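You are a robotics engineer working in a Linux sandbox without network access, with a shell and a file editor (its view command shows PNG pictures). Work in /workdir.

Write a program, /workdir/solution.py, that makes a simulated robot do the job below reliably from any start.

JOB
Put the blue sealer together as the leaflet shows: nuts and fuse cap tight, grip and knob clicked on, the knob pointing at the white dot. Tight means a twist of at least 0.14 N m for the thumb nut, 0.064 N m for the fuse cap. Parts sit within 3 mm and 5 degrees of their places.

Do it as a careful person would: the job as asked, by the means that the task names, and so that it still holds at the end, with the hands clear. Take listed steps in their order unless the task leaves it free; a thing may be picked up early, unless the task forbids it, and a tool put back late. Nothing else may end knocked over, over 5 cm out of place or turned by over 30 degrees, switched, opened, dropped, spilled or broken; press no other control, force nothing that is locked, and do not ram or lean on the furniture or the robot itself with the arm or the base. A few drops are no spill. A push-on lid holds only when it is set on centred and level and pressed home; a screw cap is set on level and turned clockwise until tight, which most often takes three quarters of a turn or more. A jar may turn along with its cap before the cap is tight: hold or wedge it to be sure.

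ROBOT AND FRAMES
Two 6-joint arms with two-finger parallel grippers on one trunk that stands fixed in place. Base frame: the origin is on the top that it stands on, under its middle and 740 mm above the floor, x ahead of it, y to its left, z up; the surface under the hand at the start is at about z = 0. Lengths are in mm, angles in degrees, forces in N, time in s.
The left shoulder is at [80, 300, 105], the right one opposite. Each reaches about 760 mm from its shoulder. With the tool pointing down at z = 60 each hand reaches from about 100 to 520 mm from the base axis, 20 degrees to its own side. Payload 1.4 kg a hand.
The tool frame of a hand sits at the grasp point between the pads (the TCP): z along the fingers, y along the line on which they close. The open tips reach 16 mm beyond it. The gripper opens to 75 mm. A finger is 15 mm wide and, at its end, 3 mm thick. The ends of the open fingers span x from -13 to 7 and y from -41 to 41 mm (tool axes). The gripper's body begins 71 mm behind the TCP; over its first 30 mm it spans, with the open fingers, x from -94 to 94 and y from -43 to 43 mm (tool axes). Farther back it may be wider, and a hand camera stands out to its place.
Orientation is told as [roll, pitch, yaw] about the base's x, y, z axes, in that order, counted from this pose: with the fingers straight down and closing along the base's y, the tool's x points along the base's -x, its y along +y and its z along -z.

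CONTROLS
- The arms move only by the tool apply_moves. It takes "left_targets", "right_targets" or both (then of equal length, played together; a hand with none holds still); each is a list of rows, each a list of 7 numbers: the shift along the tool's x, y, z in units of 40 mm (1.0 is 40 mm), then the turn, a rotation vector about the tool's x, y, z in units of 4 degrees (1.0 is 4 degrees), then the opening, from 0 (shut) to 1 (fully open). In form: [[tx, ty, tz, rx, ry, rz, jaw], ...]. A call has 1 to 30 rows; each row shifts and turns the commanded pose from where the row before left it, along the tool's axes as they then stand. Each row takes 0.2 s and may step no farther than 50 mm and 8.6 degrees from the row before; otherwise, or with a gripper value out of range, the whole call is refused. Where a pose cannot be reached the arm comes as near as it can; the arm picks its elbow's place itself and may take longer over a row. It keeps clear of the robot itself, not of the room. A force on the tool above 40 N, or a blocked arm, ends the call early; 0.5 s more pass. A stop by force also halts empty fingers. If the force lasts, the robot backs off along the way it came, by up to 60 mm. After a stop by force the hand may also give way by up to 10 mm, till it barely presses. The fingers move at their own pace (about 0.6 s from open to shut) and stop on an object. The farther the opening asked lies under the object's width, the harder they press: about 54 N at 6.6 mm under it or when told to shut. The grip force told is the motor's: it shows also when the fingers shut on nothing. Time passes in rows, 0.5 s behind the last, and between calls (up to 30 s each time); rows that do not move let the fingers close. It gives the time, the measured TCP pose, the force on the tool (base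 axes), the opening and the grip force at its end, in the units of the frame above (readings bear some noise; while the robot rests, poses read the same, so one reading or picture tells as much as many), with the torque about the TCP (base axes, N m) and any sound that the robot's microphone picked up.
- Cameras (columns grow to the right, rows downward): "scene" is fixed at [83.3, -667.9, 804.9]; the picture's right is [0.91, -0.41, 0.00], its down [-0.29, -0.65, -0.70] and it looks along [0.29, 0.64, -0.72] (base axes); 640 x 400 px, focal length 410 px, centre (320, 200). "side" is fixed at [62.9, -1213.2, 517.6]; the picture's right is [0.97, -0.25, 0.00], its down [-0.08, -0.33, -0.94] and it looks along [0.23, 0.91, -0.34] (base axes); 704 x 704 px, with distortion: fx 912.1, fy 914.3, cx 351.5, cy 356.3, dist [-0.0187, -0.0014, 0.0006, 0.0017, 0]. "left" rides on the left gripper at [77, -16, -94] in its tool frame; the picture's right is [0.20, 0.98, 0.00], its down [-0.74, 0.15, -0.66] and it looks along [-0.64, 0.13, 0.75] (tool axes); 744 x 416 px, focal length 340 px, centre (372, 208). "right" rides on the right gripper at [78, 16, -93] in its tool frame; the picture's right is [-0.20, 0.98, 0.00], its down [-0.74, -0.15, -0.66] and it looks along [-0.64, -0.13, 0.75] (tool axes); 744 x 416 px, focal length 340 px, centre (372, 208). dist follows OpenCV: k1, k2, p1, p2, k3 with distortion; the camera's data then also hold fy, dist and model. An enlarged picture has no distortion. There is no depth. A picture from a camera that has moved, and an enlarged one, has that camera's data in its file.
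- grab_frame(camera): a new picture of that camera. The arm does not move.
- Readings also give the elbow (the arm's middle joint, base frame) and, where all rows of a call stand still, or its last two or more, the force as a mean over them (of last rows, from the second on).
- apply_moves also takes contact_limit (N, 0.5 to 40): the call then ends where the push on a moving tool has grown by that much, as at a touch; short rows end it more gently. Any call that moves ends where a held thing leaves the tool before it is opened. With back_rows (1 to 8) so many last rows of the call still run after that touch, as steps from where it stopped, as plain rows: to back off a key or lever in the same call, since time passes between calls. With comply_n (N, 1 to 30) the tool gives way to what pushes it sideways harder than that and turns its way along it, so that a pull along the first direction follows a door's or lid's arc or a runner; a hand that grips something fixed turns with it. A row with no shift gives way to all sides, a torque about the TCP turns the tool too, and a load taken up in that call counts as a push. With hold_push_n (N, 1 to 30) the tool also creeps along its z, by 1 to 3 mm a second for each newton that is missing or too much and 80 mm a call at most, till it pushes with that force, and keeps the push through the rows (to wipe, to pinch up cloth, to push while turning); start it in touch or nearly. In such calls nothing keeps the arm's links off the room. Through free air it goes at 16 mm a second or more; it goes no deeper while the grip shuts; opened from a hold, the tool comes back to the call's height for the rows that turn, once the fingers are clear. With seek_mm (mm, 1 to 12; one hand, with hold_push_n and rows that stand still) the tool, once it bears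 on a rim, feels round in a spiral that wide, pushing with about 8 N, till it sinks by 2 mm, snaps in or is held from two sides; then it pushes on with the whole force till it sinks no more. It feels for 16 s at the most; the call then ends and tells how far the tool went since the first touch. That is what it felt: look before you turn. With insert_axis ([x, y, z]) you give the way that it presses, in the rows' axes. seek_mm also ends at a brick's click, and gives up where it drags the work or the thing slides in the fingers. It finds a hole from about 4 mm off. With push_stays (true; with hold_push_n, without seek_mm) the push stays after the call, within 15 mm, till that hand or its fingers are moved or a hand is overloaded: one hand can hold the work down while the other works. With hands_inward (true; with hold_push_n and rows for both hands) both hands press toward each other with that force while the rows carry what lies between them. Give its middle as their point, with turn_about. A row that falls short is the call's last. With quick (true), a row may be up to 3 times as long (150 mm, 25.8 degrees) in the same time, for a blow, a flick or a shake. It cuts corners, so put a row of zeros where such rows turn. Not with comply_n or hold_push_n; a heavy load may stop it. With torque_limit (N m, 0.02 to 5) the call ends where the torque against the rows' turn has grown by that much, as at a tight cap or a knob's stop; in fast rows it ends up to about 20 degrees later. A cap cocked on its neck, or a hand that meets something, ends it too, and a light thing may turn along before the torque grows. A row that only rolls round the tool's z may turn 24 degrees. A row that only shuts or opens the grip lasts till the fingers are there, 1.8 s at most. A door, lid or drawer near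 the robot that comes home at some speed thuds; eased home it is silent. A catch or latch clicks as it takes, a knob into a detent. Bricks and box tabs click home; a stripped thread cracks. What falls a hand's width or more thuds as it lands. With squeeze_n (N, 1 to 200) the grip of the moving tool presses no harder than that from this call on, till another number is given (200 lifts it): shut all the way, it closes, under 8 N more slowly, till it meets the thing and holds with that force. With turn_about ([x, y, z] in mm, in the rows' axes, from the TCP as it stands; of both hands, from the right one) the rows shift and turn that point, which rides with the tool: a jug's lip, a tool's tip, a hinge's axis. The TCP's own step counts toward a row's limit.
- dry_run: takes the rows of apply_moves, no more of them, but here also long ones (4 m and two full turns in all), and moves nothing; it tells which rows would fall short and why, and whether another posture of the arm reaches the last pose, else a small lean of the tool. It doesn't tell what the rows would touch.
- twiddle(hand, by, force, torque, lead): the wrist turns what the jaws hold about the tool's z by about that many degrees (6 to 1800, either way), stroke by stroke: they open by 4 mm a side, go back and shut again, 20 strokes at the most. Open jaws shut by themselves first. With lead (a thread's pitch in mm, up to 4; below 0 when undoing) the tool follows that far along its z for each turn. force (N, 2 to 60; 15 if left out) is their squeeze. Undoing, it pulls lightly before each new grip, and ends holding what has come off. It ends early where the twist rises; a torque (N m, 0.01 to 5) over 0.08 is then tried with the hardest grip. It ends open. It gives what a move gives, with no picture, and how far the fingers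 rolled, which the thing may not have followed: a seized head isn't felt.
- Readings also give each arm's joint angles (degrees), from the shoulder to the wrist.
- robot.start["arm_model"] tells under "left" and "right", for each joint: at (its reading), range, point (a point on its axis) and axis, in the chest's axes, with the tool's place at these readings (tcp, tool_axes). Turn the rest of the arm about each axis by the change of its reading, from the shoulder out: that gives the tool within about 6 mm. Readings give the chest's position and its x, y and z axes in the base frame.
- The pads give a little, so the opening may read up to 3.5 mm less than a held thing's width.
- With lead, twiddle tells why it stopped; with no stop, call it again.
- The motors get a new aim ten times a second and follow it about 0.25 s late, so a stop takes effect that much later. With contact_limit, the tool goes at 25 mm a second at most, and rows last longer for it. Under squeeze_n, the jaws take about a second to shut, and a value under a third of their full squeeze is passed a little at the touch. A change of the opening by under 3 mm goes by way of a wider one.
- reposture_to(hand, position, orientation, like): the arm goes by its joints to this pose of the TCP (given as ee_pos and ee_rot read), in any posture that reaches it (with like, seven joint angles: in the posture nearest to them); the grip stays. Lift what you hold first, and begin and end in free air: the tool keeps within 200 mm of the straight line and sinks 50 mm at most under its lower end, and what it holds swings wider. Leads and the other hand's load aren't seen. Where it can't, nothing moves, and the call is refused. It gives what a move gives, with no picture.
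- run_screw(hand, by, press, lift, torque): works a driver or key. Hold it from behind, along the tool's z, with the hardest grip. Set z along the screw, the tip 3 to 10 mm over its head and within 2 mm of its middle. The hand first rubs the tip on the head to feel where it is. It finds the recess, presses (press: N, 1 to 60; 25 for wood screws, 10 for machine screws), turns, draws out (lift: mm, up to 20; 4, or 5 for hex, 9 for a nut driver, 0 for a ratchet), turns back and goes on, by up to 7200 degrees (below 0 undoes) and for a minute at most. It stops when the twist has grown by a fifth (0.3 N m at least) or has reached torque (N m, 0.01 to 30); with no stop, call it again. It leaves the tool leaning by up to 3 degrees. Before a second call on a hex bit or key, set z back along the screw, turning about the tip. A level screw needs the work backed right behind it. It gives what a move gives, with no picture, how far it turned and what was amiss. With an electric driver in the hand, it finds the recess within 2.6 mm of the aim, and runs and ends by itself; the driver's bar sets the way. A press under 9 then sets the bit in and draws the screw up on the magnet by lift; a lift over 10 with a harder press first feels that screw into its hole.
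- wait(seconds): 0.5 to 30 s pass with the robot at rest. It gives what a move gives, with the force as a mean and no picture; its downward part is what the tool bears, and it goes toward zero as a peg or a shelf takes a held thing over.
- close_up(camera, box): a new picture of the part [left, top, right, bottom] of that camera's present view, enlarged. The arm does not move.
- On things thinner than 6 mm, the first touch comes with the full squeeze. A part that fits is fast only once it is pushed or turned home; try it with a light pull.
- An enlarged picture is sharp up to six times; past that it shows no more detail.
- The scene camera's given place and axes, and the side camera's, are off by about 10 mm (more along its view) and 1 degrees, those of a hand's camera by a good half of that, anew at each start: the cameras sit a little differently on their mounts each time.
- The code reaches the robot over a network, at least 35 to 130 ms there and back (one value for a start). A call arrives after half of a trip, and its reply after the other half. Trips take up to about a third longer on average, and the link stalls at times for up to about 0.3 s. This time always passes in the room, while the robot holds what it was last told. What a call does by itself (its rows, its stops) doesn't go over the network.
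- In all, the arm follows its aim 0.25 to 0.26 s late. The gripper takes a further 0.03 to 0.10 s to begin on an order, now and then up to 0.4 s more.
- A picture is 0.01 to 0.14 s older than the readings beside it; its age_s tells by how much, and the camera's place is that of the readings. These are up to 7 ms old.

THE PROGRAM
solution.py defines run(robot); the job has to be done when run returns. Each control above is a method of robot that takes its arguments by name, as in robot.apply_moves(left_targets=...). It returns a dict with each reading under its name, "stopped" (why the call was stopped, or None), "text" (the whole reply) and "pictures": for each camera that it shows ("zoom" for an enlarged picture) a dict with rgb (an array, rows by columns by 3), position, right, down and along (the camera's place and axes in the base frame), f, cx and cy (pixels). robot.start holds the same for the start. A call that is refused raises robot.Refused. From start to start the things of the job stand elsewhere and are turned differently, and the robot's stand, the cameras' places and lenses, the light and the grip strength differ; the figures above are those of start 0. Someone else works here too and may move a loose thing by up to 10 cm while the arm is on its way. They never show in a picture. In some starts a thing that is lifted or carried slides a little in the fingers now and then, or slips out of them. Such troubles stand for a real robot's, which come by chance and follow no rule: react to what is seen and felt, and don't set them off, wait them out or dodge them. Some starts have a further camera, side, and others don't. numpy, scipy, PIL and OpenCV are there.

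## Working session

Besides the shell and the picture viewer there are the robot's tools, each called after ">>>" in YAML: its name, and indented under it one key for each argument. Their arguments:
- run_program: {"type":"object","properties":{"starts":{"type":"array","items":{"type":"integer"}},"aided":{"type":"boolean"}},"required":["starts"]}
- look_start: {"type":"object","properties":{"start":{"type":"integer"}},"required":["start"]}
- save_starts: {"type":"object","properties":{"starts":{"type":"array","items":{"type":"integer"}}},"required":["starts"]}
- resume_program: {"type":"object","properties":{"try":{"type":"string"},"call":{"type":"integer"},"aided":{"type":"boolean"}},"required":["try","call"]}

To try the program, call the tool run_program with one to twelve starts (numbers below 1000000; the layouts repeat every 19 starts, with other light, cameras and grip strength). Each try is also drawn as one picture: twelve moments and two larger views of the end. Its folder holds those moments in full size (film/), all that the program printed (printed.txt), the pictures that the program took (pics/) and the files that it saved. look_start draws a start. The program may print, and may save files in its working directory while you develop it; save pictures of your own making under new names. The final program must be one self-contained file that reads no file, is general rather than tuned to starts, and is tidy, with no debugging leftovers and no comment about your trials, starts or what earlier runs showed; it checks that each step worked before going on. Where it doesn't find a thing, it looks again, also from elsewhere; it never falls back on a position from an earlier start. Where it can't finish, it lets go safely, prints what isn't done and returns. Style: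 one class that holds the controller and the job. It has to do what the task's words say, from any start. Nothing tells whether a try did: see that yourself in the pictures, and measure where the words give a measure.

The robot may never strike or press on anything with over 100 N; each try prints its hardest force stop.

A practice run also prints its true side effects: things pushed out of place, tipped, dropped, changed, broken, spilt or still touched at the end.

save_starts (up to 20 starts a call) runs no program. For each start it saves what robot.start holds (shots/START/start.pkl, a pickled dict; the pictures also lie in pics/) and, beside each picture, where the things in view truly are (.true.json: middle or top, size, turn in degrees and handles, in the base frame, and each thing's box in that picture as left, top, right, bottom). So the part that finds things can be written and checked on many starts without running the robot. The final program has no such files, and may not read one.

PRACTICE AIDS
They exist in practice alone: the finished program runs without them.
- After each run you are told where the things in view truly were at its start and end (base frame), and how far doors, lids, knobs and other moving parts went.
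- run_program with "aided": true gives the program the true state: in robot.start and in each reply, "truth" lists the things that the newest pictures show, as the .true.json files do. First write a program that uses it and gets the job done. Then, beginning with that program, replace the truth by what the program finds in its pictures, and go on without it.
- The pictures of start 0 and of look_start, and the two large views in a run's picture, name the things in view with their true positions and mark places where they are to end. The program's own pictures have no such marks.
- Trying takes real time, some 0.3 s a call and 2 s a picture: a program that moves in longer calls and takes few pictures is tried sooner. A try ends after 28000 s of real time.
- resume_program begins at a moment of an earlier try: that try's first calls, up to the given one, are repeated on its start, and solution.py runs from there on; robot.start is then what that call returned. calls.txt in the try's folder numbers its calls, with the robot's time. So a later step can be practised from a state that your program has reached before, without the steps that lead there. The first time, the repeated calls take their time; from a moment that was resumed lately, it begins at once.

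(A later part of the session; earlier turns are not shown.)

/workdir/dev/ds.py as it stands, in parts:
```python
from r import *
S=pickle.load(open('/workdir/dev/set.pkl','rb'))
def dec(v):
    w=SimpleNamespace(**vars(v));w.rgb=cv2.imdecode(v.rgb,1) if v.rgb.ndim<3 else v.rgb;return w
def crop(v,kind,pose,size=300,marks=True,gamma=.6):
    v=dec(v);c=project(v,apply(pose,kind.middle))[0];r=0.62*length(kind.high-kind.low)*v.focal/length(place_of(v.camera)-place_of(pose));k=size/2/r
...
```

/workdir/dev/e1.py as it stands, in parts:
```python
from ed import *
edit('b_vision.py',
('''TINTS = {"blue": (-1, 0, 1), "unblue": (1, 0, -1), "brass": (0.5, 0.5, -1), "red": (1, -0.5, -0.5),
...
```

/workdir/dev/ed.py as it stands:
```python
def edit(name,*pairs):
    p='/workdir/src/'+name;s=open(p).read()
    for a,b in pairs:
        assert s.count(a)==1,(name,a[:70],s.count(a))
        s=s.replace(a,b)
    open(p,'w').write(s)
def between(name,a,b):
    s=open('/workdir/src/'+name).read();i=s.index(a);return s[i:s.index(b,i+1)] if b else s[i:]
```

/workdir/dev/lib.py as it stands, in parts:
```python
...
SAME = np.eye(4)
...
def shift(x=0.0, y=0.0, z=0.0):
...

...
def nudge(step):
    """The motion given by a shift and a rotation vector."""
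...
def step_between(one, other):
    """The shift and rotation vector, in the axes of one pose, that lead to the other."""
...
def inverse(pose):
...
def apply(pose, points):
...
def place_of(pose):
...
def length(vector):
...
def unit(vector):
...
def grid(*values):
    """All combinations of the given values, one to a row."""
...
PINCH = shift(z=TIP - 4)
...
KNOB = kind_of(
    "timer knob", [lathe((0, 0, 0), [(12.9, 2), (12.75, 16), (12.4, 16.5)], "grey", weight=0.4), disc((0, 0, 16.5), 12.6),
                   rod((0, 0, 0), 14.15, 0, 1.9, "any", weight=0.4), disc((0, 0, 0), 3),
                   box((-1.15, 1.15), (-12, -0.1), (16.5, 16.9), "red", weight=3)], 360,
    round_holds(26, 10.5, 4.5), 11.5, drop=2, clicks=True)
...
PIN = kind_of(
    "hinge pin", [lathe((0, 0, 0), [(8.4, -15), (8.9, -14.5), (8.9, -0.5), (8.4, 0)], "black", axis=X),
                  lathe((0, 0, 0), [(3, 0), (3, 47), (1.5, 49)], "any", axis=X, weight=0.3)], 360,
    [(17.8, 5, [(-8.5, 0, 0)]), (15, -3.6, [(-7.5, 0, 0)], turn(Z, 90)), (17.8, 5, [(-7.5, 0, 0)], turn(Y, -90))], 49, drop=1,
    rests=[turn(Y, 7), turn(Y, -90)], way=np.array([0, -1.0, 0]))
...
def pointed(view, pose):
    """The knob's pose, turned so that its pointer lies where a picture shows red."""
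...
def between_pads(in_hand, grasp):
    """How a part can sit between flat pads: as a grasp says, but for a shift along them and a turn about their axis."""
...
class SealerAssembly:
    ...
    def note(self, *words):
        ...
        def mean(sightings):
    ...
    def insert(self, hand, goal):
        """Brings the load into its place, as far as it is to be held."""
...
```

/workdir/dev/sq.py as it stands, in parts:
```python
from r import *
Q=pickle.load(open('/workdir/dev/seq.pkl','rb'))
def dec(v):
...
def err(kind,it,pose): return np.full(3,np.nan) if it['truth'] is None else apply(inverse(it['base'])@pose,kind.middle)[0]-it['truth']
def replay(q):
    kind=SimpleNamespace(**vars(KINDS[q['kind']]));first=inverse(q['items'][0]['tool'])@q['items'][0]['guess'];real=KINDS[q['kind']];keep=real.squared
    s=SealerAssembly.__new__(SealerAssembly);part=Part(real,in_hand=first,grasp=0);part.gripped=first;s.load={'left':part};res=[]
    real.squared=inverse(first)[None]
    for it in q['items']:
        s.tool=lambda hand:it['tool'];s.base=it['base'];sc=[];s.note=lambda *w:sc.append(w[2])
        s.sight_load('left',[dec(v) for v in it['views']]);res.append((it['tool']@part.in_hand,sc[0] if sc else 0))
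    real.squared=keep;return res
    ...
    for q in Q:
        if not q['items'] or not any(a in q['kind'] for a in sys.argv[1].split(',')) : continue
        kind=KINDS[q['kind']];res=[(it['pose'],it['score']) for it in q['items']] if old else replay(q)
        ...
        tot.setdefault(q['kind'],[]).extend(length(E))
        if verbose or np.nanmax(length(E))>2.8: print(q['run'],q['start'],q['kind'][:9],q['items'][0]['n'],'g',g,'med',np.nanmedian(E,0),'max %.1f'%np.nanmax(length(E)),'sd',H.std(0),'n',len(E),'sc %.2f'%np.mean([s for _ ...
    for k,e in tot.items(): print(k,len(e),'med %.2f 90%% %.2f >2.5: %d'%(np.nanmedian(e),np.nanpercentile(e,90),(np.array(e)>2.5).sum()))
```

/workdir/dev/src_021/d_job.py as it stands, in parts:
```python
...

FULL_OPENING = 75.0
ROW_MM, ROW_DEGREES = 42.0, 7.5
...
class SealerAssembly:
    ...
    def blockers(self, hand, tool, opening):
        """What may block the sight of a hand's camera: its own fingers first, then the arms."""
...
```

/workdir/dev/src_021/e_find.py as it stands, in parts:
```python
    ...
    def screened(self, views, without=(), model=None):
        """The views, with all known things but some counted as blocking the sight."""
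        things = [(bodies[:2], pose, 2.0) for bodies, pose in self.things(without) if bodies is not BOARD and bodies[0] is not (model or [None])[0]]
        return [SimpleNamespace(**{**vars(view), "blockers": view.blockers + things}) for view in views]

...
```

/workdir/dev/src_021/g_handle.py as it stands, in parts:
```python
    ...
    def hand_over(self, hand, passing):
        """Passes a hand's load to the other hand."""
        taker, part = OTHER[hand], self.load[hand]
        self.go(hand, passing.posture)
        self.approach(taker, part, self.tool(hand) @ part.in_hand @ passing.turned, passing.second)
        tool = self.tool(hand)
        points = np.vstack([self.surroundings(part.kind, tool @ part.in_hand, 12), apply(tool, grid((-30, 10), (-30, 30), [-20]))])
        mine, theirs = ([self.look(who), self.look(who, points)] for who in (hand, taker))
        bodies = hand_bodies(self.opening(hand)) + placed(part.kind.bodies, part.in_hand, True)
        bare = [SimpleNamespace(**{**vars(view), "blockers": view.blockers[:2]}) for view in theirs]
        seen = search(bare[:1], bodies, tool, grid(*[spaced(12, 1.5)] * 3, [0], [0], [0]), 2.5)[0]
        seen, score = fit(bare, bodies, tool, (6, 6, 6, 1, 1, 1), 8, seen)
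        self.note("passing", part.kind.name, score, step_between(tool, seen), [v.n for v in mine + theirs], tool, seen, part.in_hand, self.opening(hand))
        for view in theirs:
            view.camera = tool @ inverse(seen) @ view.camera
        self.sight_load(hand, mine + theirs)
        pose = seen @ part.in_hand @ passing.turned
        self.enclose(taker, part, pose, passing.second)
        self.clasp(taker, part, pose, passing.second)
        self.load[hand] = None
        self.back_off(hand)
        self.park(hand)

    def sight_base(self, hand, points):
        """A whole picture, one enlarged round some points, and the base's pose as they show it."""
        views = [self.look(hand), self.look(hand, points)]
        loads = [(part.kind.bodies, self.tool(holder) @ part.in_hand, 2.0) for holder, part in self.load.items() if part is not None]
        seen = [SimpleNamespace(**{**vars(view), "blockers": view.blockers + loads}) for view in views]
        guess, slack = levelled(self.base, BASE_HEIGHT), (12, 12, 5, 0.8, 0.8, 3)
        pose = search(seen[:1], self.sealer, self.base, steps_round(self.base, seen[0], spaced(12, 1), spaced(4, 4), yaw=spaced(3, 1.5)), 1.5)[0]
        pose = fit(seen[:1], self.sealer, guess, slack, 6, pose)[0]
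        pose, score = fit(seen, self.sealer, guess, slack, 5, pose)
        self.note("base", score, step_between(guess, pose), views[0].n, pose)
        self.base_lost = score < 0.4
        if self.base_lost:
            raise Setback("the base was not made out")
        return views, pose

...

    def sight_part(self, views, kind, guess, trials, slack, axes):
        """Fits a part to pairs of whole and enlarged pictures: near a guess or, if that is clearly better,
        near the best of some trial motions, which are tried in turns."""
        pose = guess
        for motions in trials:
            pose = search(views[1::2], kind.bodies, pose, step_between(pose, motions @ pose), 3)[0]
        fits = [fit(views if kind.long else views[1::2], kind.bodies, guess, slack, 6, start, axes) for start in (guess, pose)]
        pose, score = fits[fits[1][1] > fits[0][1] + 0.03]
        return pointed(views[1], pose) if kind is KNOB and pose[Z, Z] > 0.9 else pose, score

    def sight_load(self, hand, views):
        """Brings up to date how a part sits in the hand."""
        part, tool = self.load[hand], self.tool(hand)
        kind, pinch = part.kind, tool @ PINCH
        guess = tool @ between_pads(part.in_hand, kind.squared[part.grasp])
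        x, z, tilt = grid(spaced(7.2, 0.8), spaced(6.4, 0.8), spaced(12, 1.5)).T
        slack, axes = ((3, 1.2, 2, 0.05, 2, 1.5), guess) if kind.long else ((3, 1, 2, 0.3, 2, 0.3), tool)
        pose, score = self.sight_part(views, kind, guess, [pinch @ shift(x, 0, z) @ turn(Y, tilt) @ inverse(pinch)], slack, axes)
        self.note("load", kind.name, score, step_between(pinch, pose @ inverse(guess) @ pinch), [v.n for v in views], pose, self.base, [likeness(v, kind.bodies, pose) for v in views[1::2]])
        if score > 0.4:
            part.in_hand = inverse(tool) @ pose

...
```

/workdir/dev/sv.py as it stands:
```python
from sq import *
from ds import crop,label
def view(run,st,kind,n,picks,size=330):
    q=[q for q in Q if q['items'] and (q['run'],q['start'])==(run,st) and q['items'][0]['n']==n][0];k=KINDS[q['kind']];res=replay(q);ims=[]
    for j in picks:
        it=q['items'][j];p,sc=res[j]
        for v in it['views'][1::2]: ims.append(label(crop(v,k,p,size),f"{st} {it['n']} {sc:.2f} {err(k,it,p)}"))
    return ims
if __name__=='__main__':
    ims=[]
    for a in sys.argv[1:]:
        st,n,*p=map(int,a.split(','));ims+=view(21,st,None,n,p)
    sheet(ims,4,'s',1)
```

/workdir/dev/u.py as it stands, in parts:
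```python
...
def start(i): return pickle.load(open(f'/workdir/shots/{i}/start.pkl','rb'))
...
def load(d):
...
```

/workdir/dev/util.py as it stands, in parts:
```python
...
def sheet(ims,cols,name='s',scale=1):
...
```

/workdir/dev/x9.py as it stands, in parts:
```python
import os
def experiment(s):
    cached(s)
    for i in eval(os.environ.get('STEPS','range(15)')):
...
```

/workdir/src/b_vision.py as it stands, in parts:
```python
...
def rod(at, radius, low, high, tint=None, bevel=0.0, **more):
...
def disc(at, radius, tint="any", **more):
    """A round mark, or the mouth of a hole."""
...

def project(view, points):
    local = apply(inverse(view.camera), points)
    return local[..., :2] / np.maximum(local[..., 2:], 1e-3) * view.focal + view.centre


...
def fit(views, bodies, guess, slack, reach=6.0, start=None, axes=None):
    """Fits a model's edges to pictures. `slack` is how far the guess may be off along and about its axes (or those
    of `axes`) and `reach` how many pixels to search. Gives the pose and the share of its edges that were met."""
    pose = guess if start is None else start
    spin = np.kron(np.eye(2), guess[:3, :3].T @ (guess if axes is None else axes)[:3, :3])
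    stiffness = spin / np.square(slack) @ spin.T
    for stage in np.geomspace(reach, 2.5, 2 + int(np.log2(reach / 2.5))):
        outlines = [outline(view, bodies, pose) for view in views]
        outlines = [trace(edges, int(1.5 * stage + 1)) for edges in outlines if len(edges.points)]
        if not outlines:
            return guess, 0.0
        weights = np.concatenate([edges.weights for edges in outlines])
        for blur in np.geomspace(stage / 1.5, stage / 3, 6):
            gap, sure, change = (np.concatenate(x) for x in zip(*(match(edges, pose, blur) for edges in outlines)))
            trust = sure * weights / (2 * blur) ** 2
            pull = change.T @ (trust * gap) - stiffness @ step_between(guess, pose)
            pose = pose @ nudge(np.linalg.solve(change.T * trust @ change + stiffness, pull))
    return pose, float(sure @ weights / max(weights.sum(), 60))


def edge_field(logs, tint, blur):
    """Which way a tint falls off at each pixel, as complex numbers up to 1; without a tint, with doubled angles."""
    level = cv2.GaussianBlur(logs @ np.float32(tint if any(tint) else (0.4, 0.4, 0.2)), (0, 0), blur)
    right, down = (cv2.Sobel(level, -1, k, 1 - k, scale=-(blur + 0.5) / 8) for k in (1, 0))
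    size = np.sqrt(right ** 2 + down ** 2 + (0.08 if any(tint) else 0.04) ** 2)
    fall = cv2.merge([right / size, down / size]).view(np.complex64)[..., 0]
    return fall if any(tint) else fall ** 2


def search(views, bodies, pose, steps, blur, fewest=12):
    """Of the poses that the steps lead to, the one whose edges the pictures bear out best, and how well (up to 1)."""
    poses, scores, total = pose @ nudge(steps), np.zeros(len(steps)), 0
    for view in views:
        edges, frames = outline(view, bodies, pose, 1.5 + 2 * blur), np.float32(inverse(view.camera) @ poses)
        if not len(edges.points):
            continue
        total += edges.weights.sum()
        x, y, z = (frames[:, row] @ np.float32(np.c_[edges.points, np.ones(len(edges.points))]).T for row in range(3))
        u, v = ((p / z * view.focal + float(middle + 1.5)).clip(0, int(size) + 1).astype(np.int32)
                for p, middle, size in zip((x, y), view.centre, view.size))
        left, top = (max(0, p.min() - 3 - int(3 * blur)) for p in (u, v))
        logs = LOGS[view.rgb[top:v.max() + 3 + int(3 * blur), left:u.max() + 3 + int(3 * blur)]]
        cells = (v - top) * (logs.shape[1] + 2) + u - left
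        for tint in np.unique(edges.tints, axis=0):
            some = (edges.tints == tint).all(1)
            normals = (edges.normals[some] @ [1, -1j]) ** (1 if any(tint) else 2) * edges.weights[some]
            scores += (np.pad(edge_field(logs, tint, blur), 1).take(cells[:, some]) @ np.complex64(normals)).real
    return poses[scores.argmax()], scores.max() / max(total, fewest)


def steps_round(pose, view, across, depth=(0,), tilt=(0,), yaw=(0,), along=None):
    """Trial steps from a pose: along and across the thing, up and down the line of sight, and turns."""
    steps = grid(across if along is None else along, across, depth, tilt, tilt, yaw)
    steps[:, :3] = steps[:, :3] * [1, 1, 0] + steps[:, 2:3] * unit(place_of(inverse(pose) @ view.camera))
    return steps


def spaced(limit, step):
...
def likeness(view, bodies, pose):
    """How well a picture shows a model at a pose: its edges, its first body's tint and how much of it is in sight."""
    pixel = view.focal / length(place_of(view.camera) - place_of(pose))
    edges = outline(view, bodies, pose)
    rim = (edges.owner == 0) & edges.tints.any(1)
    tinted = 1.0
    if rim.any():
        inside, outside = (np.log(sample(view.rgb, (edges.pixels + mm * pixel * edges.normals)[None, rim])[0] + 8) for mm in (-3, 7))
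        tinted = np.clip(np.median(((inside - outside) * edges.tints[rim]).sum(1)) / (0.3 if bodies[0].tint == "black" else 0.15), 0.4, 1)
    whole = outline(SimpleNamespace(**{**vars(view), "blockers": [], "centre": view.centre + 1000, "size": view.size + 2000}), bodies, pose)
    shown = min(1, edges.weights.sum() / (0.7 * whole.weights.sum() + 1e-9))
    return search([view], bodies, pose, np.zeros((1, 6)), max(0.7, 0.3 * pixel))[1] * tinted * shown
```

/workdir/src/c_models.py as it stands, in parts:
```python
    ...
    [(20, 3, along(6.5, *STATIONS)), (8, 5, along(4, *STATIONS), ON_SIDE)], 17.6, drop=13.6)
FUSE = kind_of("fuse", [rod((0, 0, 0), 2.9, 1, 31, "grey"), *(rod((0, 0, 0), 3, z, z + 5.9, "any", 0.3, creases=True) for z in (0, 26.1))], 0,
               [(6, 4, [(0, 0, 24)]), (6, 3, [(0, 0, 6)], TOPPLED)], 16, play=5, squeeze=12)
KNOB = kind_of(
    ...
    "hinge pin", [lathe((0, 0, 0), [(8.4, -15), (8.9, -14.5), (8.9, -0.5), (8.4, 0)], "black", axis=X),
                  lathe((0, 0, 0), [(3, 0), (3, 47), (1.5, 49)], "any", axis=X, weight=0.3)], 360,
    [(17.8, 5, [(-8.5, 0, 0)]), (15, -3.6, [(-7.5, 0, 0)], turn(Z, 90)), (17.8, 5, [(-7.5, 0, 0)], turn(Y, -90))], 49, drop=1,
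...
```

View /workdir/pics/s.png

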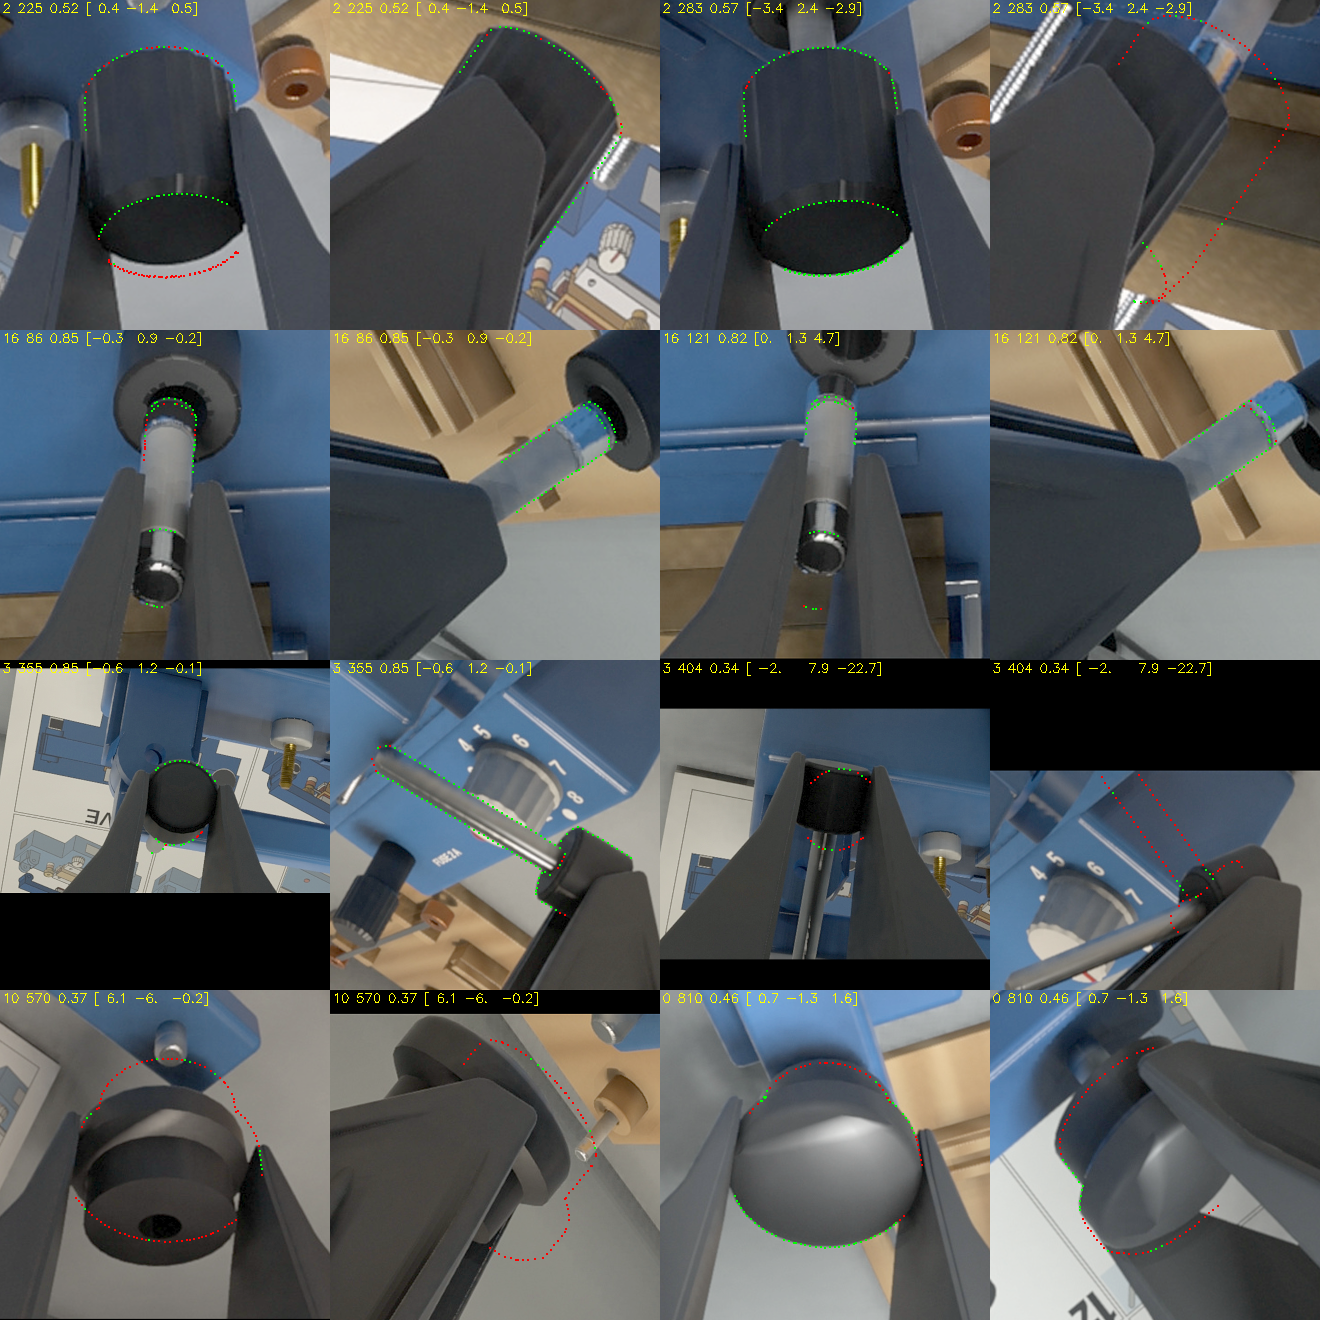

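```bash
cd /workdir/dev; export OMP_NUM_THREADS=1; cat > /tmp/e.py <<'EOF'
import sys;sys.path.insert(0,'/workdir/dev')
from ed import *
edit('b_vision.py',
('def project(view, points):','''def fineness(view, pose):
    """How many pixels a millimetre spans at a pose."""
    return view.focal / length(place_of(view.camera) - place_of(pose))


def coarsened(view, pose, finest):
    """The view, with no more than so many pixels to a millimetre at a pose."""
    scale = min(1, finest / fineness(view, pose))
    rgb = cv2.resize(view.rgb, None, fx=scale, fy=scale, interpolation=cv2.INTER_AREA)
    return altered(view, rgb=rgb, focal=view.focal * scale, centre=(view.centre + 0.5) * scale - 0.5, size=np.array(rgb.shape[1::-1]))


def altered(view, **changes):
    return SimpleNamespace(**{**vars(view), **changes})


def project(view, points):'''),
('SimpleNamespace(**{**vars(view), "blockers": [], "centre": view.centre + 1000, "size": view.size + 2000})','altered(view, blockers=[], centre=view.centre + 1000, size=view.size + 2000)'),
('    pixel = view.focal / length(place_of(view.camera) - place_of(pose))\n    edges','    pixel = fineness(view, pose)\n    edges'))
edit('e_find.py',('SimpleNamespace(**{**vars(view), "blockers": view.blockers + things})','altered(view, blockers=view.blockers + things)'),
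('view.focal / length(place_of(view.camera) - place_of(pose))','fineness(view, pose)'))
edit('g_handle.py',('SimpleNamespace(**{**vars(view), "blockers": view.blockers[:2]})','altered(view, blockers=view.blockers[:2])'),
('SimpleNamespace(**{**vars(view), "blockers": view.blockers + loads})','altered(view, blockers=view.blockers + loads)'),
(between('g_handle.py','        pose = guess\n        for motions','    def sight_load'),
'''        pose, views = guess, [coarsened(view, guess, FINEST) for view in views]
        for motions in trials:
            pose = search(views[1::2], kind.bodies, pose, step_between(pose, motions @ pose), SB)[0]
        fits = [fit(views if kind.long else views[1::2], kind.bodies, guess, slack, RE, start, axes) for start in (guess, pose)]
        jump = length(apply(fits[0][0], kind.balls[:, :3]) - apply(fits[1][0], kind.balls[:, :3])).max()
        pose, score = fits[int(fits[1][1] > fits[0][1] + 0.03 + JP * min(jump, 6))]
        return pointed(views[1], pose) if kind is KNOB and pose[Z, Z] > 0.9 else pose, score

'''))
edit('d_job.py',('FULL_OPENING = 75.0','import os\nFINEST,SB,RE,JP=eval(os.environ.get("PP","4,2,5,0.02"))\nFULL_OPENING = 75.0'))
EOF
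python /tmp/e.py; python build.py; python - <<'EOF'
import re
s=open('sq.py').read()
s=s.replace("if not q['items'] or not any","if q['items'] and (q['run'],q['start'],q['items'][0]['n']) in((21,10,570),): continue\n        if q['items'] and (q['run'],q['start'],q['items'][0]['n'])==(21,3,355): q['items']=q['items'][:4]\n        if not q['items'] or not any")
s=s.replace("np.nanmax(length(E))>2.8","'q' not in sys.argv and np.nanmax(length(E))>2.8")
open('sq.py','w').write(s)
EOF
(PP=4,2,5,0.02 python sq.py fuse,pin,grip,knob,nut q > /tmp/a.txt &  PP=3,1.5,4,0.02 python sq.py fuse,pin,grip,knob,nut q > /tmp/b.txt; wait); cat /tmp/a.txt /tmp/b.txt; (PP=5,2.5,6,0.02 python sq.py fuse,pin,grip,knob,nut q > /tmp/a.txt &  PP=20,3,6,0.02 python sq.py fuse,pin,grip,knob,nut q > /tmp/b.txt; wait); cat /tmp/a.txt /tmp/b.txt
```

```text
fuse 31 med 1.19 90% 5.93 >2.5: 8
timer knob 23 med 0.84 90% 1.31 >2.5: 2
fuse cap 74 med 1.68 90% 2.44 >2.5: 5
hinge pin 78 med 1.05 90% 2.10 >2.5: 6
palm grip 16 med 1.85 90% 2.72 >2.5: 2
thumb nut 18 med 0.66 90% 1.35 >2.5: 0
fuse 31 med 1.12 90% 5.65 >2.5: 5
timer knob 23 med 0.99 90% 1.36 >2.5: 1
fuse cap 74 med 1.45 90% 2.47 >2.5: 6
hinge pin 78 med 1.11 90% 2.24 >2.5: 6
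palm grip 16 med 1.79 90% 2.63 >2.5: 2
thumb nut 18 med 0.70 90% 1.36 >2.5: 0
fuse 31 med 1.57 90% 7.86 >2.5: 14
timer knob 23 med 0.87 90% 1.27 >2.5: 2
fuse cap 74 med 1.64 90% 2.30 >2.5: 2
hinge pin 78 med 1.06 90% 2.11 >2.5: 7
palm grip 16 med 1.64 90% 2.62 >2.5: 2
thumb nut 18 med 0.66 90% 1.31 >2.5: 0
fuse 31 med 1.46 90% 7.01 >2.5: 13
timer knob 23 med 0.87 90% 1.49 >2.5: 2
fuse cap 74 med 1.66 90% 2.32 >2.5: 3
hinge pin 78 med 1.05 90% 2.27 >2.5: 6
palm grip 16 med 1.67 90% 2.56 >2.5: 2
thumb nut 18 med 0.66 90% 1.30 >2.5: 0
```

```bash
cd /workdir/dev; export OMP_NUM_THREADS=1; PP=4,2,5,0.02 python sq.py fuse,pin,grip,knob; cat > /tmp/t.py <<'EOF'
import sys;sys.path.insert(0,'/workdir/dev')
from sq import *
for st,n in ((16,80),(2,122),(2,511)):
    q=[q for q in Q if q['items'] and (q['run'],q['start'])==(21,st) and q['items'][0]['n']==n][0];k=KINDS[q['kind']];print()
    for it,(p,sc) in zip(q['items'],replay(q)):
        print(it['n'],round(sc,2),err(k,it,p),it['truth'],apply(inverse(it['tool'])@p,k.middle)[0],it['tilt'])
EOF
python /tmp/t.py
```

```text
21 0 palm grip 800 g [ 1.5 -2.1 -0.4] med [ 1.1 -1.5  1.6] max 3.0 sd [0.3 0.  0.5] n 4 sc 0.47
21 2 fuse 122 g [ 3.5  3.4 -2.7] med [ 0.4 -1.2 -0.9] max 7.1 sd [3.1 0.7 1.8] n 5 sc 0.70
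21 2 hinge pin 511 g [ 0.7 -1.5 -6.3] med [ 0.3  0.8 -1. ] max 4.6 sd [0.8 0.4 0.9] n 9 sc 0.70
21 3 fuse 69 g [4.3 0.7 0.1] med [-0.2 -0.2  5.8] max 6.6 sd [0.6 0.2 1. ] n 5 sc 0.70
21 3 hinge pin 355 g [-0.4 -5.8 -1.4] med [ -0.8   1.3 -11.2] max 18.5 sd [0.6 0.4 3.4] n 4 sc 0.59
21 5 timer kno 139 g [ 2.1 -2.2  0.3] med [-1.3 -0.3  0.9] max 2.9 sd [0.8 0.2 1.1] n 4 sc 0.70
21 5 palm grip 422 g [ 2.7 -6.7  4.5] med [ 0.8 -0.1 -0. ] max 10.4 sd [1.1 0.1 1.7] n 3 sc 0.50
21 10 fuse cap 296 g [0.1 0.6 4.9] med [1.4 0.8 1.4] max 2.8 sd [0.5 0.2 0.4] n 6 sc 0.61
21 15 fuse cap 297 g [-0.4  0.9  0.1] med [-0.3  1.   1. ] max 3.1 sd [0.1 0.3 0.7] n 5 sc 0.57
21 16 fuse 80 g [ 0.   0.7 -0.4] med [-0.6  1.   0.4] max 8.3 sd [2.1 0.3 0.7] n 11 sc 0.50
fuse 31 med 1.19 90% 5.93 >2.5: 8
timer knob 23 med 0.84 90% 1.31 >2.5: 2
fuse cap 74 med 1.68 90% 2.44 >2.5: 5
hinge pin 78 med 1.05 90% 2.10 >2.5: 6
palm grip 16 med 1.85 90% 2.72 >2.5: 2

80 0.88 [-0.2  1.5  0.6] [-60. -61.  50.] [-0.1  0.4 18.7] 1
86 0.91 [-0.2  1.  -0.2] [-57. -63.  34.] [-0.   0.5 18.8] 1
91 0.28 [-0.8  0.4  0.1] [-57. -63.  22.] [-0.   0.5 18.8] 0
96 0.37 [-0.9  0.3  0.5] [-57. -63.  16.] [-0.   0.5 18.8] 0
101 0.1 [-0.9  0.8  0.4] [-57. -63.  16.] [-0.   0.5 18.8] 0
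107 0.33 [-0.7  0.3  0.5] [-57. -62.  16.] [-0.   0.5 18.8] 1
113 0.11 [-0.6  0.3  0.5] [-57. -62.  16.] [-0.   0.5 18.8] 1
121 0.84 [-0.1  1.1 -0.4] [-55. -56.  34.] [ 0.1  0.5 18.9] 0
128 0.83 [ 0.1  1.3 -0. ] [-58. -63.  35.] [ 0.1  0.5 19.1] 1
133 0.4 [-0.6  1.  -0.9] [-58. -63.  24.] [-0.1  0.4 19.6] 0
138 0.42 [2.2 7.5 2.7] [-58. -63.  16.] [-7.2 -0.7 16.5] 0

122 0.52 [ 2.7  4.8 -4.5] [-61.2 -60.2  60. ] [-0.3  1.3 22.8] 2
128 0.85 [ 0.5 -1.2 -0.9] [-57.7 -63.8  36. ] [ 5.8 -0.1 18.8] 1
133 0.86 [ 0.2 -1.2 -0.2] [-58.1 -60.8  35. ] [ 5.9 -0.1 17.9] 0
138 0.69 [ 0.4 -0.8 -0.4] [-58.1 -60.8  25. ] [ 5.9 -0.2 18. ] 0
143 0.6 [-0.6 -4.2 -1.6] [-58.1 -60.8  16. ] [ 9.2 -0.9 19.8] 1

511 0.8 [-0.1  0.8 -4.5] [143.7 -55.2  47. ] [-26.4   0.8  26.4] 44
517 0.72 [ 1.   0.8 -3.4] [145.2 -59.   30. ] [-25.6   0.5  25.3] 43
526 0.75 [ 0.1  0.5 -2.4] [144.3 -60.1  29. ] [-27.1   0.8  25.4] 43
531 0.82 [ 0.3  0.8 -1.2] [144.2 -51.1  28. ] [-27.4   0.6  24.6] 43
536 0.82 [ 0.1  1.1 -0.7] [144.2 -43.   28. ] [-27.7   0.4  23.9] 43
541 0.8 [ 0.7  0.7 -0.1] [144. -33.  28.] [-27.8   0.3  23.5] 43
546 0.62 [ 0.6  1.8 -0.9] [143.8 -22.9  28. ] [-27.9   0.5  24. ] 43
551 0.53 [-0.1  1.5 -1. ] [143.8 -14.8  28. ] [-28.    1.4  24.5] 43
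556 0.44 [ 1.1  1.6 -0. ] [143.9  -7.8  28. ] [-28.4   0.   23.7] 44
```

```bash
cd /workdir/dev; export OMP_NUM_THREADS=1; cat > /tmp/t.py <<'EOF'
import sys;sys.path.insert(0,'/workdir/dev')
from sv import *
ims=view(21,2,None,511,[0])+view(21,2,None,122,[0])+view(21,3,None,69,[0])+view(21,5,None,422,[0])
sheet(ims,4,'s',1)
EOF
python /tmp/t.py
```

```text
(no output)
```

View /workdir/pics/s.png

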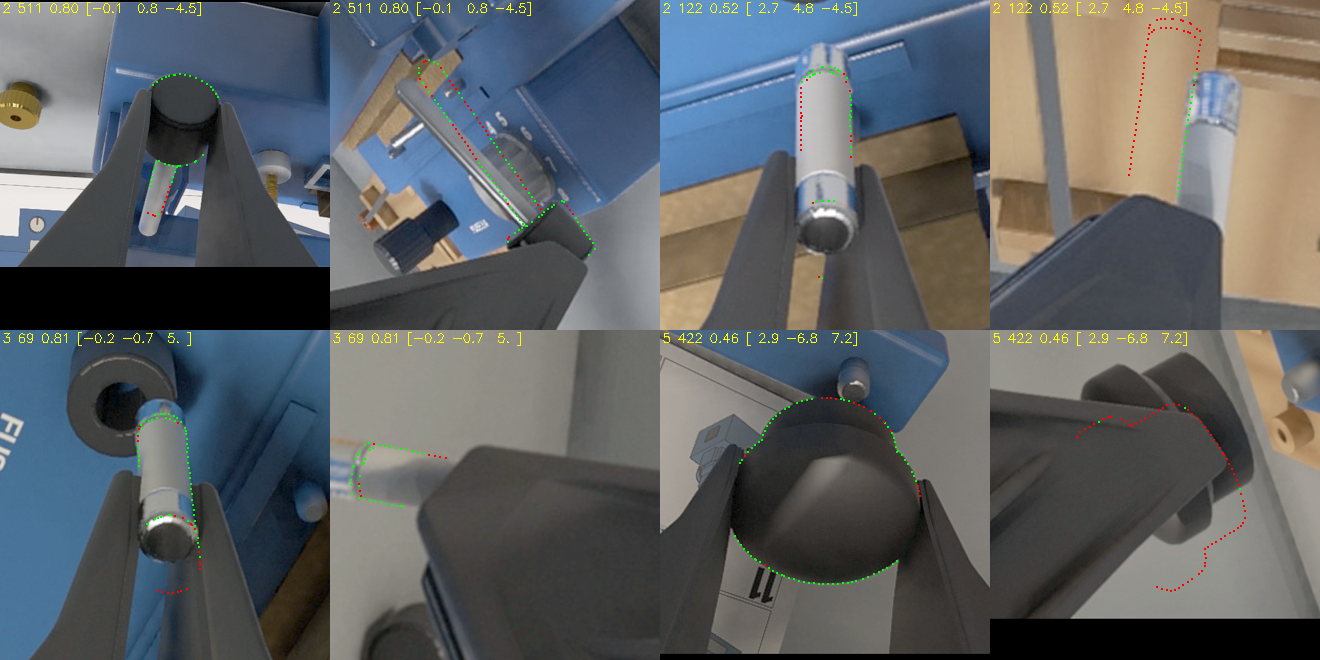

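```bash
cd /workdir/dev; export OMP_NUM_THREADS=1; cat > /tmp/e.py <<'EOF'
import sys;sys.path.insert(0,'/workdir/dev')
from ed import *
edit('c_models.py',
('[rod((0, 0, 0), 2.9, 1, 31, "grey"), *(rod((0, 0, 0), 3, z, z + 5.9, "any", 0.3, creases=True) for z in (0, 26.1))], 0,\n               [',
 '[rod((0, 0, 0), 2.9, 0.1, 31.9, "grey"), *(disc((0, 0, z), 2.95, weight=2.5) for z in (0, 5.9, 26.1, 32))], 0,\n               ['),
('"any", axis=X, weight=0.3)], 360','"any", axis=X, weight=0.7)], 360'))
edit('g_handle.py',
(between('g_handle.py','        pose, views = guess, [coars','    def sight_load'),
'''        pose, views = guess, [coarsened(view, guess, FINEST) for view in views]
        for motions in trials:
            pose = search(views[1::2], kind.bodies, pose, step_between(pose, motions @ pose), SB)[0]
        fits = [fit(views if kind.long else views[1::2], kind.bodies, guess, slack, RE, start, axes) for start in (guess, pose)]
        near, far = (np.mean([agreement(view, kind.bodies, pose, AB) for view in views[1::2]]) for pose, _ in fits)
        jump = length(apply(fits[0][0], kind.balls[:, :3]) - apply(fits[1][0], kind.balls[:, :3])).max()
        pose, score = fits[int(far > near + 0.02 + JP * min(jump, 6))]
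        return pointed(views[1], pose) if kind is KNOB and pose[Z, Z] > 0.9 else pose, score

'''),
('grid(spaced(7.2, 0.8), spaced(6.4, 0.8), spaced(12, 1.5))','grid(spaced(10, 1), spaced(8, 1), spaced(15, 1.5))'),
('else ((3, 1, 2, 0.3, 2, 0.3), tool)','else ((3, 1, 2, 0.3, 3, 0.3), tool)'),
('((3, 1.2, 2, 0.05, 2, 1.5), guess)','((3, 1.2, 2, 0.05, 4, 1.5), guess)'))
edit('b_vision.py',('def steps_round(','''def agreement(view, bodies, pose, blur):
    return search([view], bodies, pose, np.zeros((1, 6)), blur)[1]


def steps_round('''),('search([view], bodies, pose, np.zeros((1, 6)), max(0.7, 0.3 * pixel))[1]','agreement(view, bodies, pose, max(0.7, 0.3 * pixel))'))
edit('d_job.py',('FINEST,SB,RE,JP=eval(os.environ.get("PP","4,2,5,0.02"))','FINEST,SB,RE,JP,AB=eval(os.environ.get("PP","4,2,5,0.02,1.5"))'))
EOF
python /tmp/e.py; python build.py; python - <<'EOF'
s=open('sq.py').read()
s=s.replace("q['items']=q['items'][:4]","q['items']=q['items'][:2]")
s=s.replace("        s.sight_load('left',[dec(v) for v in it['views']]);","""        if real.name in('fuse','hinge pin') and it['truth'] is not None and (it['truth'][2]<22 if real.name=='fuse' else it['truth'][1]>-44): sc.append(1)
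        else: s.sight_load('left',[dec(v) for v in it['views']])
        """)
open('sq.py','w').write(s)
EOF
two(){ (PP=$1 python sq.py fuse,pin,grip,knob q > /tmp/a.txt &  PP=$2 python sq.py fuse,pin,grip,knob q > /tmp/b.txt; wait); echo $1 $2; paste /tmp/a.txt /tmp/b.txt; }; two 4,2,5,0.01,1.5 4,3,5,0.01,1.5; two 4,3,5,0.02,1.5 3,2,4,0.01,1.2
```

```text
4,2,5,0.01,1.5 4,3,5,0.01,1.5
fuse 31 med 1.57 90% 8.95 >2.5: 12	fuse 31 med 1.17 90% 4.55 >2.5: 5
timer knob 23 med 0.92 90% 1.46 >2.5: 2	timer knob 23 med 0.92 90% 1.43 >2.5: 2
fuse cap 74 med 1.62 90% 2.38 >2.5: 5	fuse cap 74 med 1.65 90% 2.26 >2.5: 3
hinge pin 76 med 0.96 90% 1.93 >2.5: 5	hinge pin 76 med 0.96 90% 1.93 >2.5: 5
palm grip 16 med 1.68 90% 2.26 >2.5: 1	palm grip 16 med 1.51 90% 2.27 >2.5: 1
4,3,5,0.02,1.5 3,2,4,0.01,1.2
fuse 31 med 1.17 90% 4.55 >2.5: 5	fuse 31 med 1.15 90% 2.37 >2.5: 3
timer knob 23 med 0.92 90% 1.43 >2.5: 2	timer knob 23 med 1.00 90% 1.36 >2.5: 2
fuse cap 74 med 1.65 90% 2.29 >2.5: 3	fuse cap 74 med 1.42 90% 2.03 >2.5: 2
hinge pin 76 med 0.96 90% 1.93 >2.5: 5	hinge pin 76 med 0.96 90% 1.91 >2.5: 5
palm grip 16 med 1.66 90% 2.27 >2.5: 1	palm grip 16 med 1.51 90% 2.19 >2.5: 1
```

```bash
cd /workdir/dev; export OMP_NUM_THREADS=1; (PP=3,2.3,4,0.015,1.2 python sq.py fuse,pin,grip,knob > /tmp/a.txt & PP=3,2.3,4,0.015,1.2 python sq.py bar,elem,nut,strip,arm > /tmp/b.txt; wait); cat /tmp/a.txt /tmp/b.txt; cat > /tmp/t.py <<'EOF'
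import sys;sys.path.insert(0,'/workdir/dev')
from sv import *
ims=view(21,2,None,511,[0])+view(21,2,None,122,[0])+view(21,3,None,69,[0])+view(21,5,None,139,[0])
sheet(ims,4,'s',1)
EOF
PP=3,2.3,4,0.015,1.2 python /tmp/t.py
```

```text
21 0 hinge pin 455 g [ 0.7 -2.2  0.2] med [ 0.3  0.7 -0.7] max 4.4 sd [0.4 0.1 1.3] n 20 sc 0.94
21 0 palm grip 800 g [ 1.5 -2.1 -0.4] med [ 1.1 -1.5  1.5] max 2.9 sd [0.3 0.  0.4] n 4 sc 0.54
21 2 fuse 122 g [ 3.5  3.4 -2.7] med [ 1.3  2.6 -9.3] max 12.0 sd [2.8 0.4 4.2] n 5 sc 0.78
21 2 fuse cap 365 g [ 0.7 -4.1  7.5] med [ 1.  -1.2  0. ] max 3.4 sd [0.5 0.5 1.3] n 4 sc 0.55
21 3 fuse 69 g [4.3 0.7 0.1] med [ 1.2  0.2 -4.5] max 6.3 sd [0.7 0.3 0.3] n 5 sc 0.85
21 3 hinge pin 355 g [-0.4 -5.8 -1.4] med [-0.4 -5.3 -6.2] max 12.0 sd [0. 0. 0.] n 2 sc 1.00
fuse 31 med 1.28 90% 6.35 >2.5: 8
timer knob 23 med 1.00 90% 1.36 >2.5: 2
fuse cap 74 med 1.46 90% 2.15 >2.5: 6
hinge pin 76 med 0.96 90% 1.93 >2.5: 5
palm grip 16 med 1.60 90% 2.35 >2.5: 1
21 2 pressure  451 g [-6.3 -0.5 -1.2] med [-6.5 -0.   0.1] max 6.9 sd [0.3 0.1 0.4] n 6 sc 0.63
strip cover 62 med 0.63 90% 0.89 >2.5: 0
pressure arm 43 med 0.99 90% 5.89 >2.5: 6
insulating bar 17 med 0.69 90% 0.94 >2.5: 0
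thumb nut 18 med 0.69 90% 1.36 >2.5: 0
clamp strip 7 med 0.66 90% 0.75 >2.5: 0
heating element 3 med 0.92 90% 1.09 >2.5: 0
```

```bash
cd /workdir/dev; export OMP_NUM_THREADS=1; cat > /tmp/t.py <<'EOF'
import sys;sys.path.insert(0,'/workdir/dev')
from sv import *
ims=[]
for q in Q:
    if q['items'] and q['kind']=='fuse':
        print(q['run'],q['start'],q['items'][0]['n'],len(q['items']));ims+=view(q['run'],q['start'],None,q['items'][0]['n'],[0,1],300)
sheet(ims,4,'s',1)
EOF
PP=3,2.3,4,0.015,1.2 python /tmp/t.py
```

```text
21 0 82 5
21 2 122 5
21 3 69 5
21 5 83 5
21 16 80 11
```

View /workdir/pics/s.png

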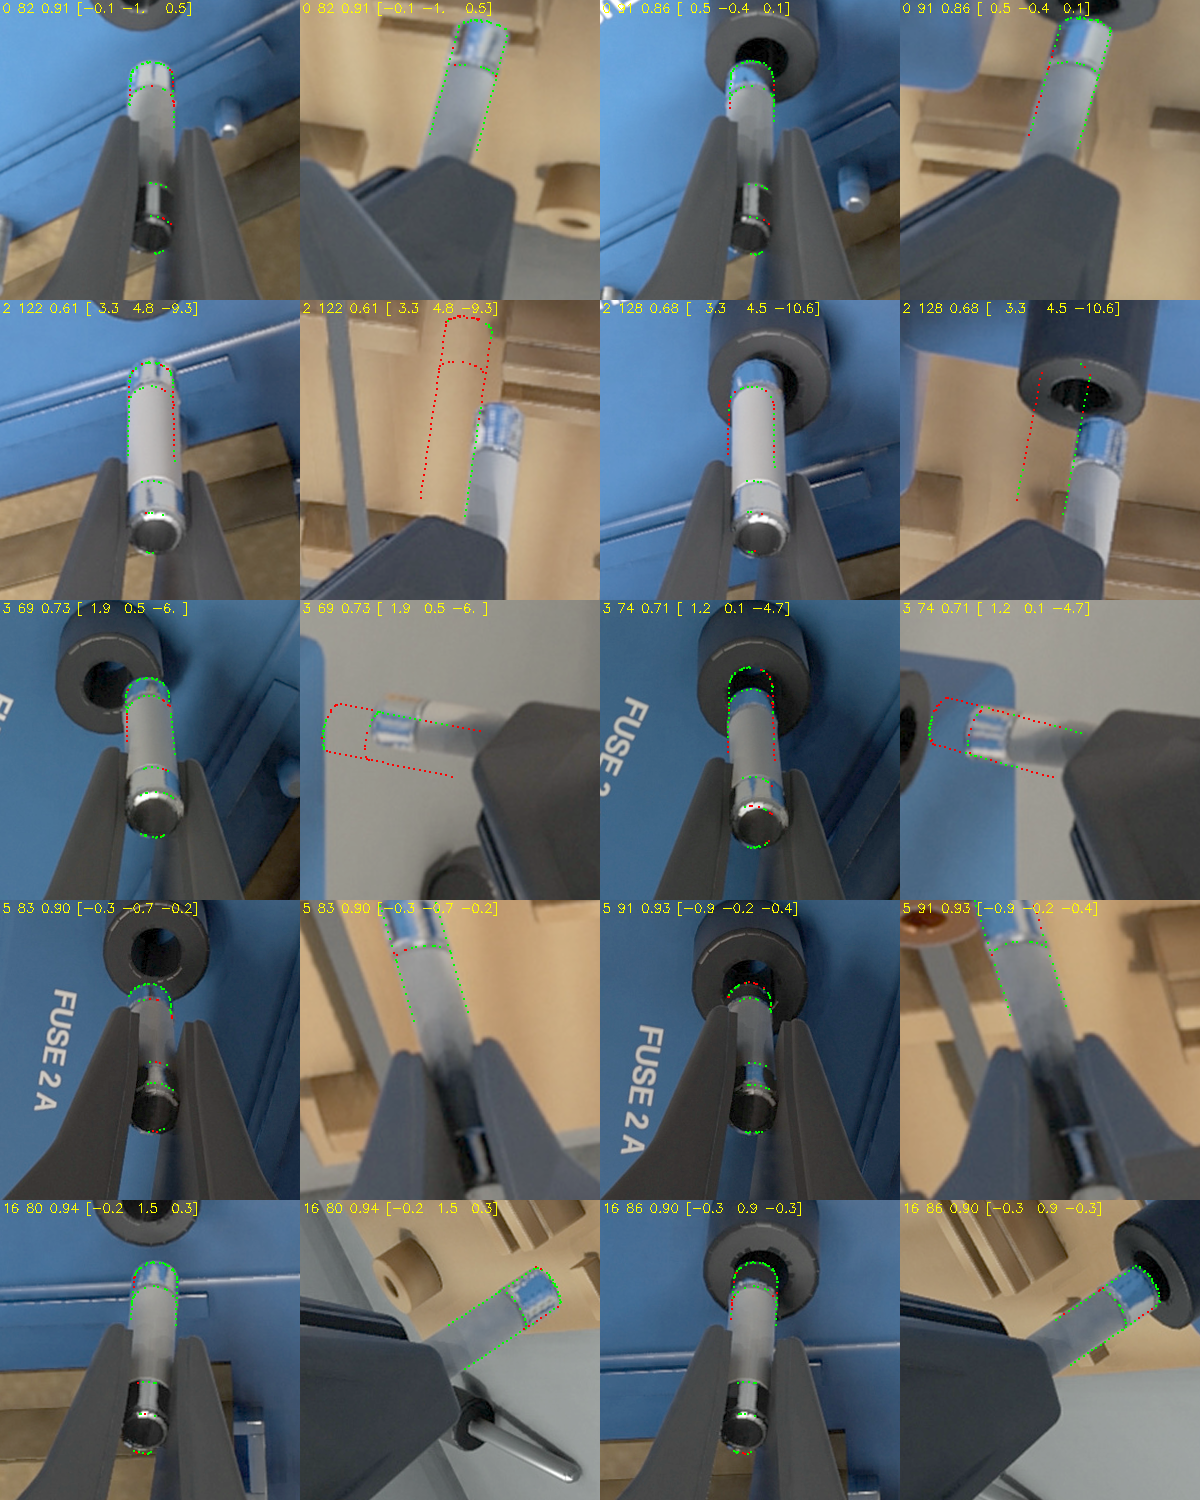

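```bash
cd /workdir/dev; export OMP_NUM_THREADS=1; cat > /tmp/e.py <<'EOF'
import sys;sys.path.insert(0,'/workdir/dev')
from ed import *
edit('b_vision.py',(between('b_vision.py','    level = cv2.GaussianBlur(logs @','def search('),
'''    level = cv2.GaussianBlur(logs @ np.float32(tint) if any(tint) else logs, (0, 0), blur)
    right, down = (cv2.Sobel(level, -1, k, 1 - k, scale=-(blur + 0.5) / 8) for k in (1, 0))
    if any(tint):
        size = np.sqrt(right ** 2 + down ** 2 + 0.08 ** 2)
        return cv2.merge([right / size, down / size]).view(np.complex64)[..., 0]
    xx, yy, xy = (product @ np.float32([0.3, 0.4, 0.3]) for product in (right * right, down * down, right * down))
    size = xx + yy + 0.04 ** 2
    return cv2.merge([(xx - yy) / size, 2 * xy / size]).view(np.complex64)[..., 0]


'''))
edit('g_handle.py',
(between('g_handle.py','    def sight_part(','        self.note("load"'),
'''    def sight_part(self, views, kind, guess, start, slack, axes):
        """Fits a part to pairs of whole and enlarged pictures: near a guess or, if that is clearly better, near another start."""
        fits = [fit(views if kind.long else views[1::2], kind.bodies, guess, slack, RE, pose, axes) for pose in (guess, start)]
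        near, far = (np.mean([agreement(view, kind.bodies, pose, AB) for view in views[1::2]]) for pose, _ in fits)
        jump = length(apply(fits[0][0], kind.balls[:, :3]) - apply(fits[1][0], kind.balls[:, :3])).max()
        pose, score = fits[int(far > near + 0.01 + JP * min(jump, 6) * (kind is PIN or not kind.long))]
        return pointed(views[1], pose) if kind is KNOB and pose[Z, Z] > 0.9 else pose, score

    def sight_load(self, hand, views):
        """Brings up to date how a part sits in the hand: across the hand's own line of sight, then along it."""
        part, tool = self.load[hand], self.tool(hand)
        kind, pinch = part.kind, tool @ PINCH
        pose = guess = tool @ between_pads(part.in_hand, kind.squared[part.grasp])
        views = [coarsened(view, guess, FINEST) for view in views]
        sight = unit((apply(inverse(tool) @ guess, kind.middle)[0] - place_of(self.mount[hand])) * (1, 0, 1))
        for some, (along, across) in ((views[1:2], (spaced(10, 5), spaced(9, 0.75))), (views[1::2], (spaced(12, 0.75), spaced(1.5, 0.75)))):
            steps = grid(along, spaced(0.7, 0.7), across, [0], spaced(15, 1.5), [0])
            steps[:, :3] = steps[:, :3] @ np.array([sight, (0, 1, 0), np.cross(sight, (0, 1, 0))])
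            pivot = pinch if kind.long and kind is not PIN else pose @ shift(*kind.middle) @ inverse(shift(*place_of(pose))) @ SAME
            pivot = pinch if kind.long else shift(*apply(pose, kind.middle)[0] - place_of(tool)) @ tool
            pose = search(some, kind.bodies, pose, step_between(pose, pivot @ nudge(steps) @ inverse(pivot) @ pose), SB)[0]
        slack, axes = ((3, 1.2, 2, 0.05, 4, 1.5), guess) if kind.long else ((3, 1, 2, 0.3, 3, 0.3), tool)
        pose, score = self.sight_part(views, kind, guess, pose, slack, axes)
'''))
edit('g_handle.py',('            pivot = pinch if kind.long and kind is not PIN else pose @ shift(*kind.middle) @ inverse(shift(*place_of(pose))) @ SAME\n',''))
EOF
python /tmp/e.py; python build.py; python - <<'EOF'
s=open('sq.py').read()
s=s.replace("s.base=it['base'];","s.base=it['base'];s.mount={'left':inverse(it['tool'])@it['views'][0].camera};")
open('sq.py','w').write(s)
EOF
two(){ (PP=$1 python sq.py fuse,pin,grip,knob q > /tmp/a.txt &  PP=$2 python sq.py fuse,pin,grip,knob q > /tmp/b.txt; wait); echo $1 $2; paste /tmp/a.txt /tmp/b.txt; }; time two 3,2.3,4,0.01,1.2 3,1.5,4,0.01,1.2
```

```text
3,2.3,4,0.01,1.2 3,1.5,4,0.01,1.2
fuse 31 med 1.38 90% 11.22 >2.5: 11	fuse 31 med 1.29 90% 4.88 >2.5: 10
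timer knob 23 med 1.00 90% 1.40 >2.5: 2	timer knob 23 med 1.01 90% 1.40 >2.5: 2
fuse cap 74 med 1.61 90% 2.57 >2.5: 10	fuse cap 74 med 1.57 90% 2.47 >2.5: 7
hinge pin 76 med 0.96 90% 1.93 >2.5: 5	hinge pin 76 med 0.96 90% 1.92 >2.5: 5
palm grip 16 med 1.52 90% 2.55 >2.5: 2	palm grip 16 med 1.52 90% 2.25 >2.5: 1
real	0m57.337s
user	1m11.880s
sys	0m36.723s
```

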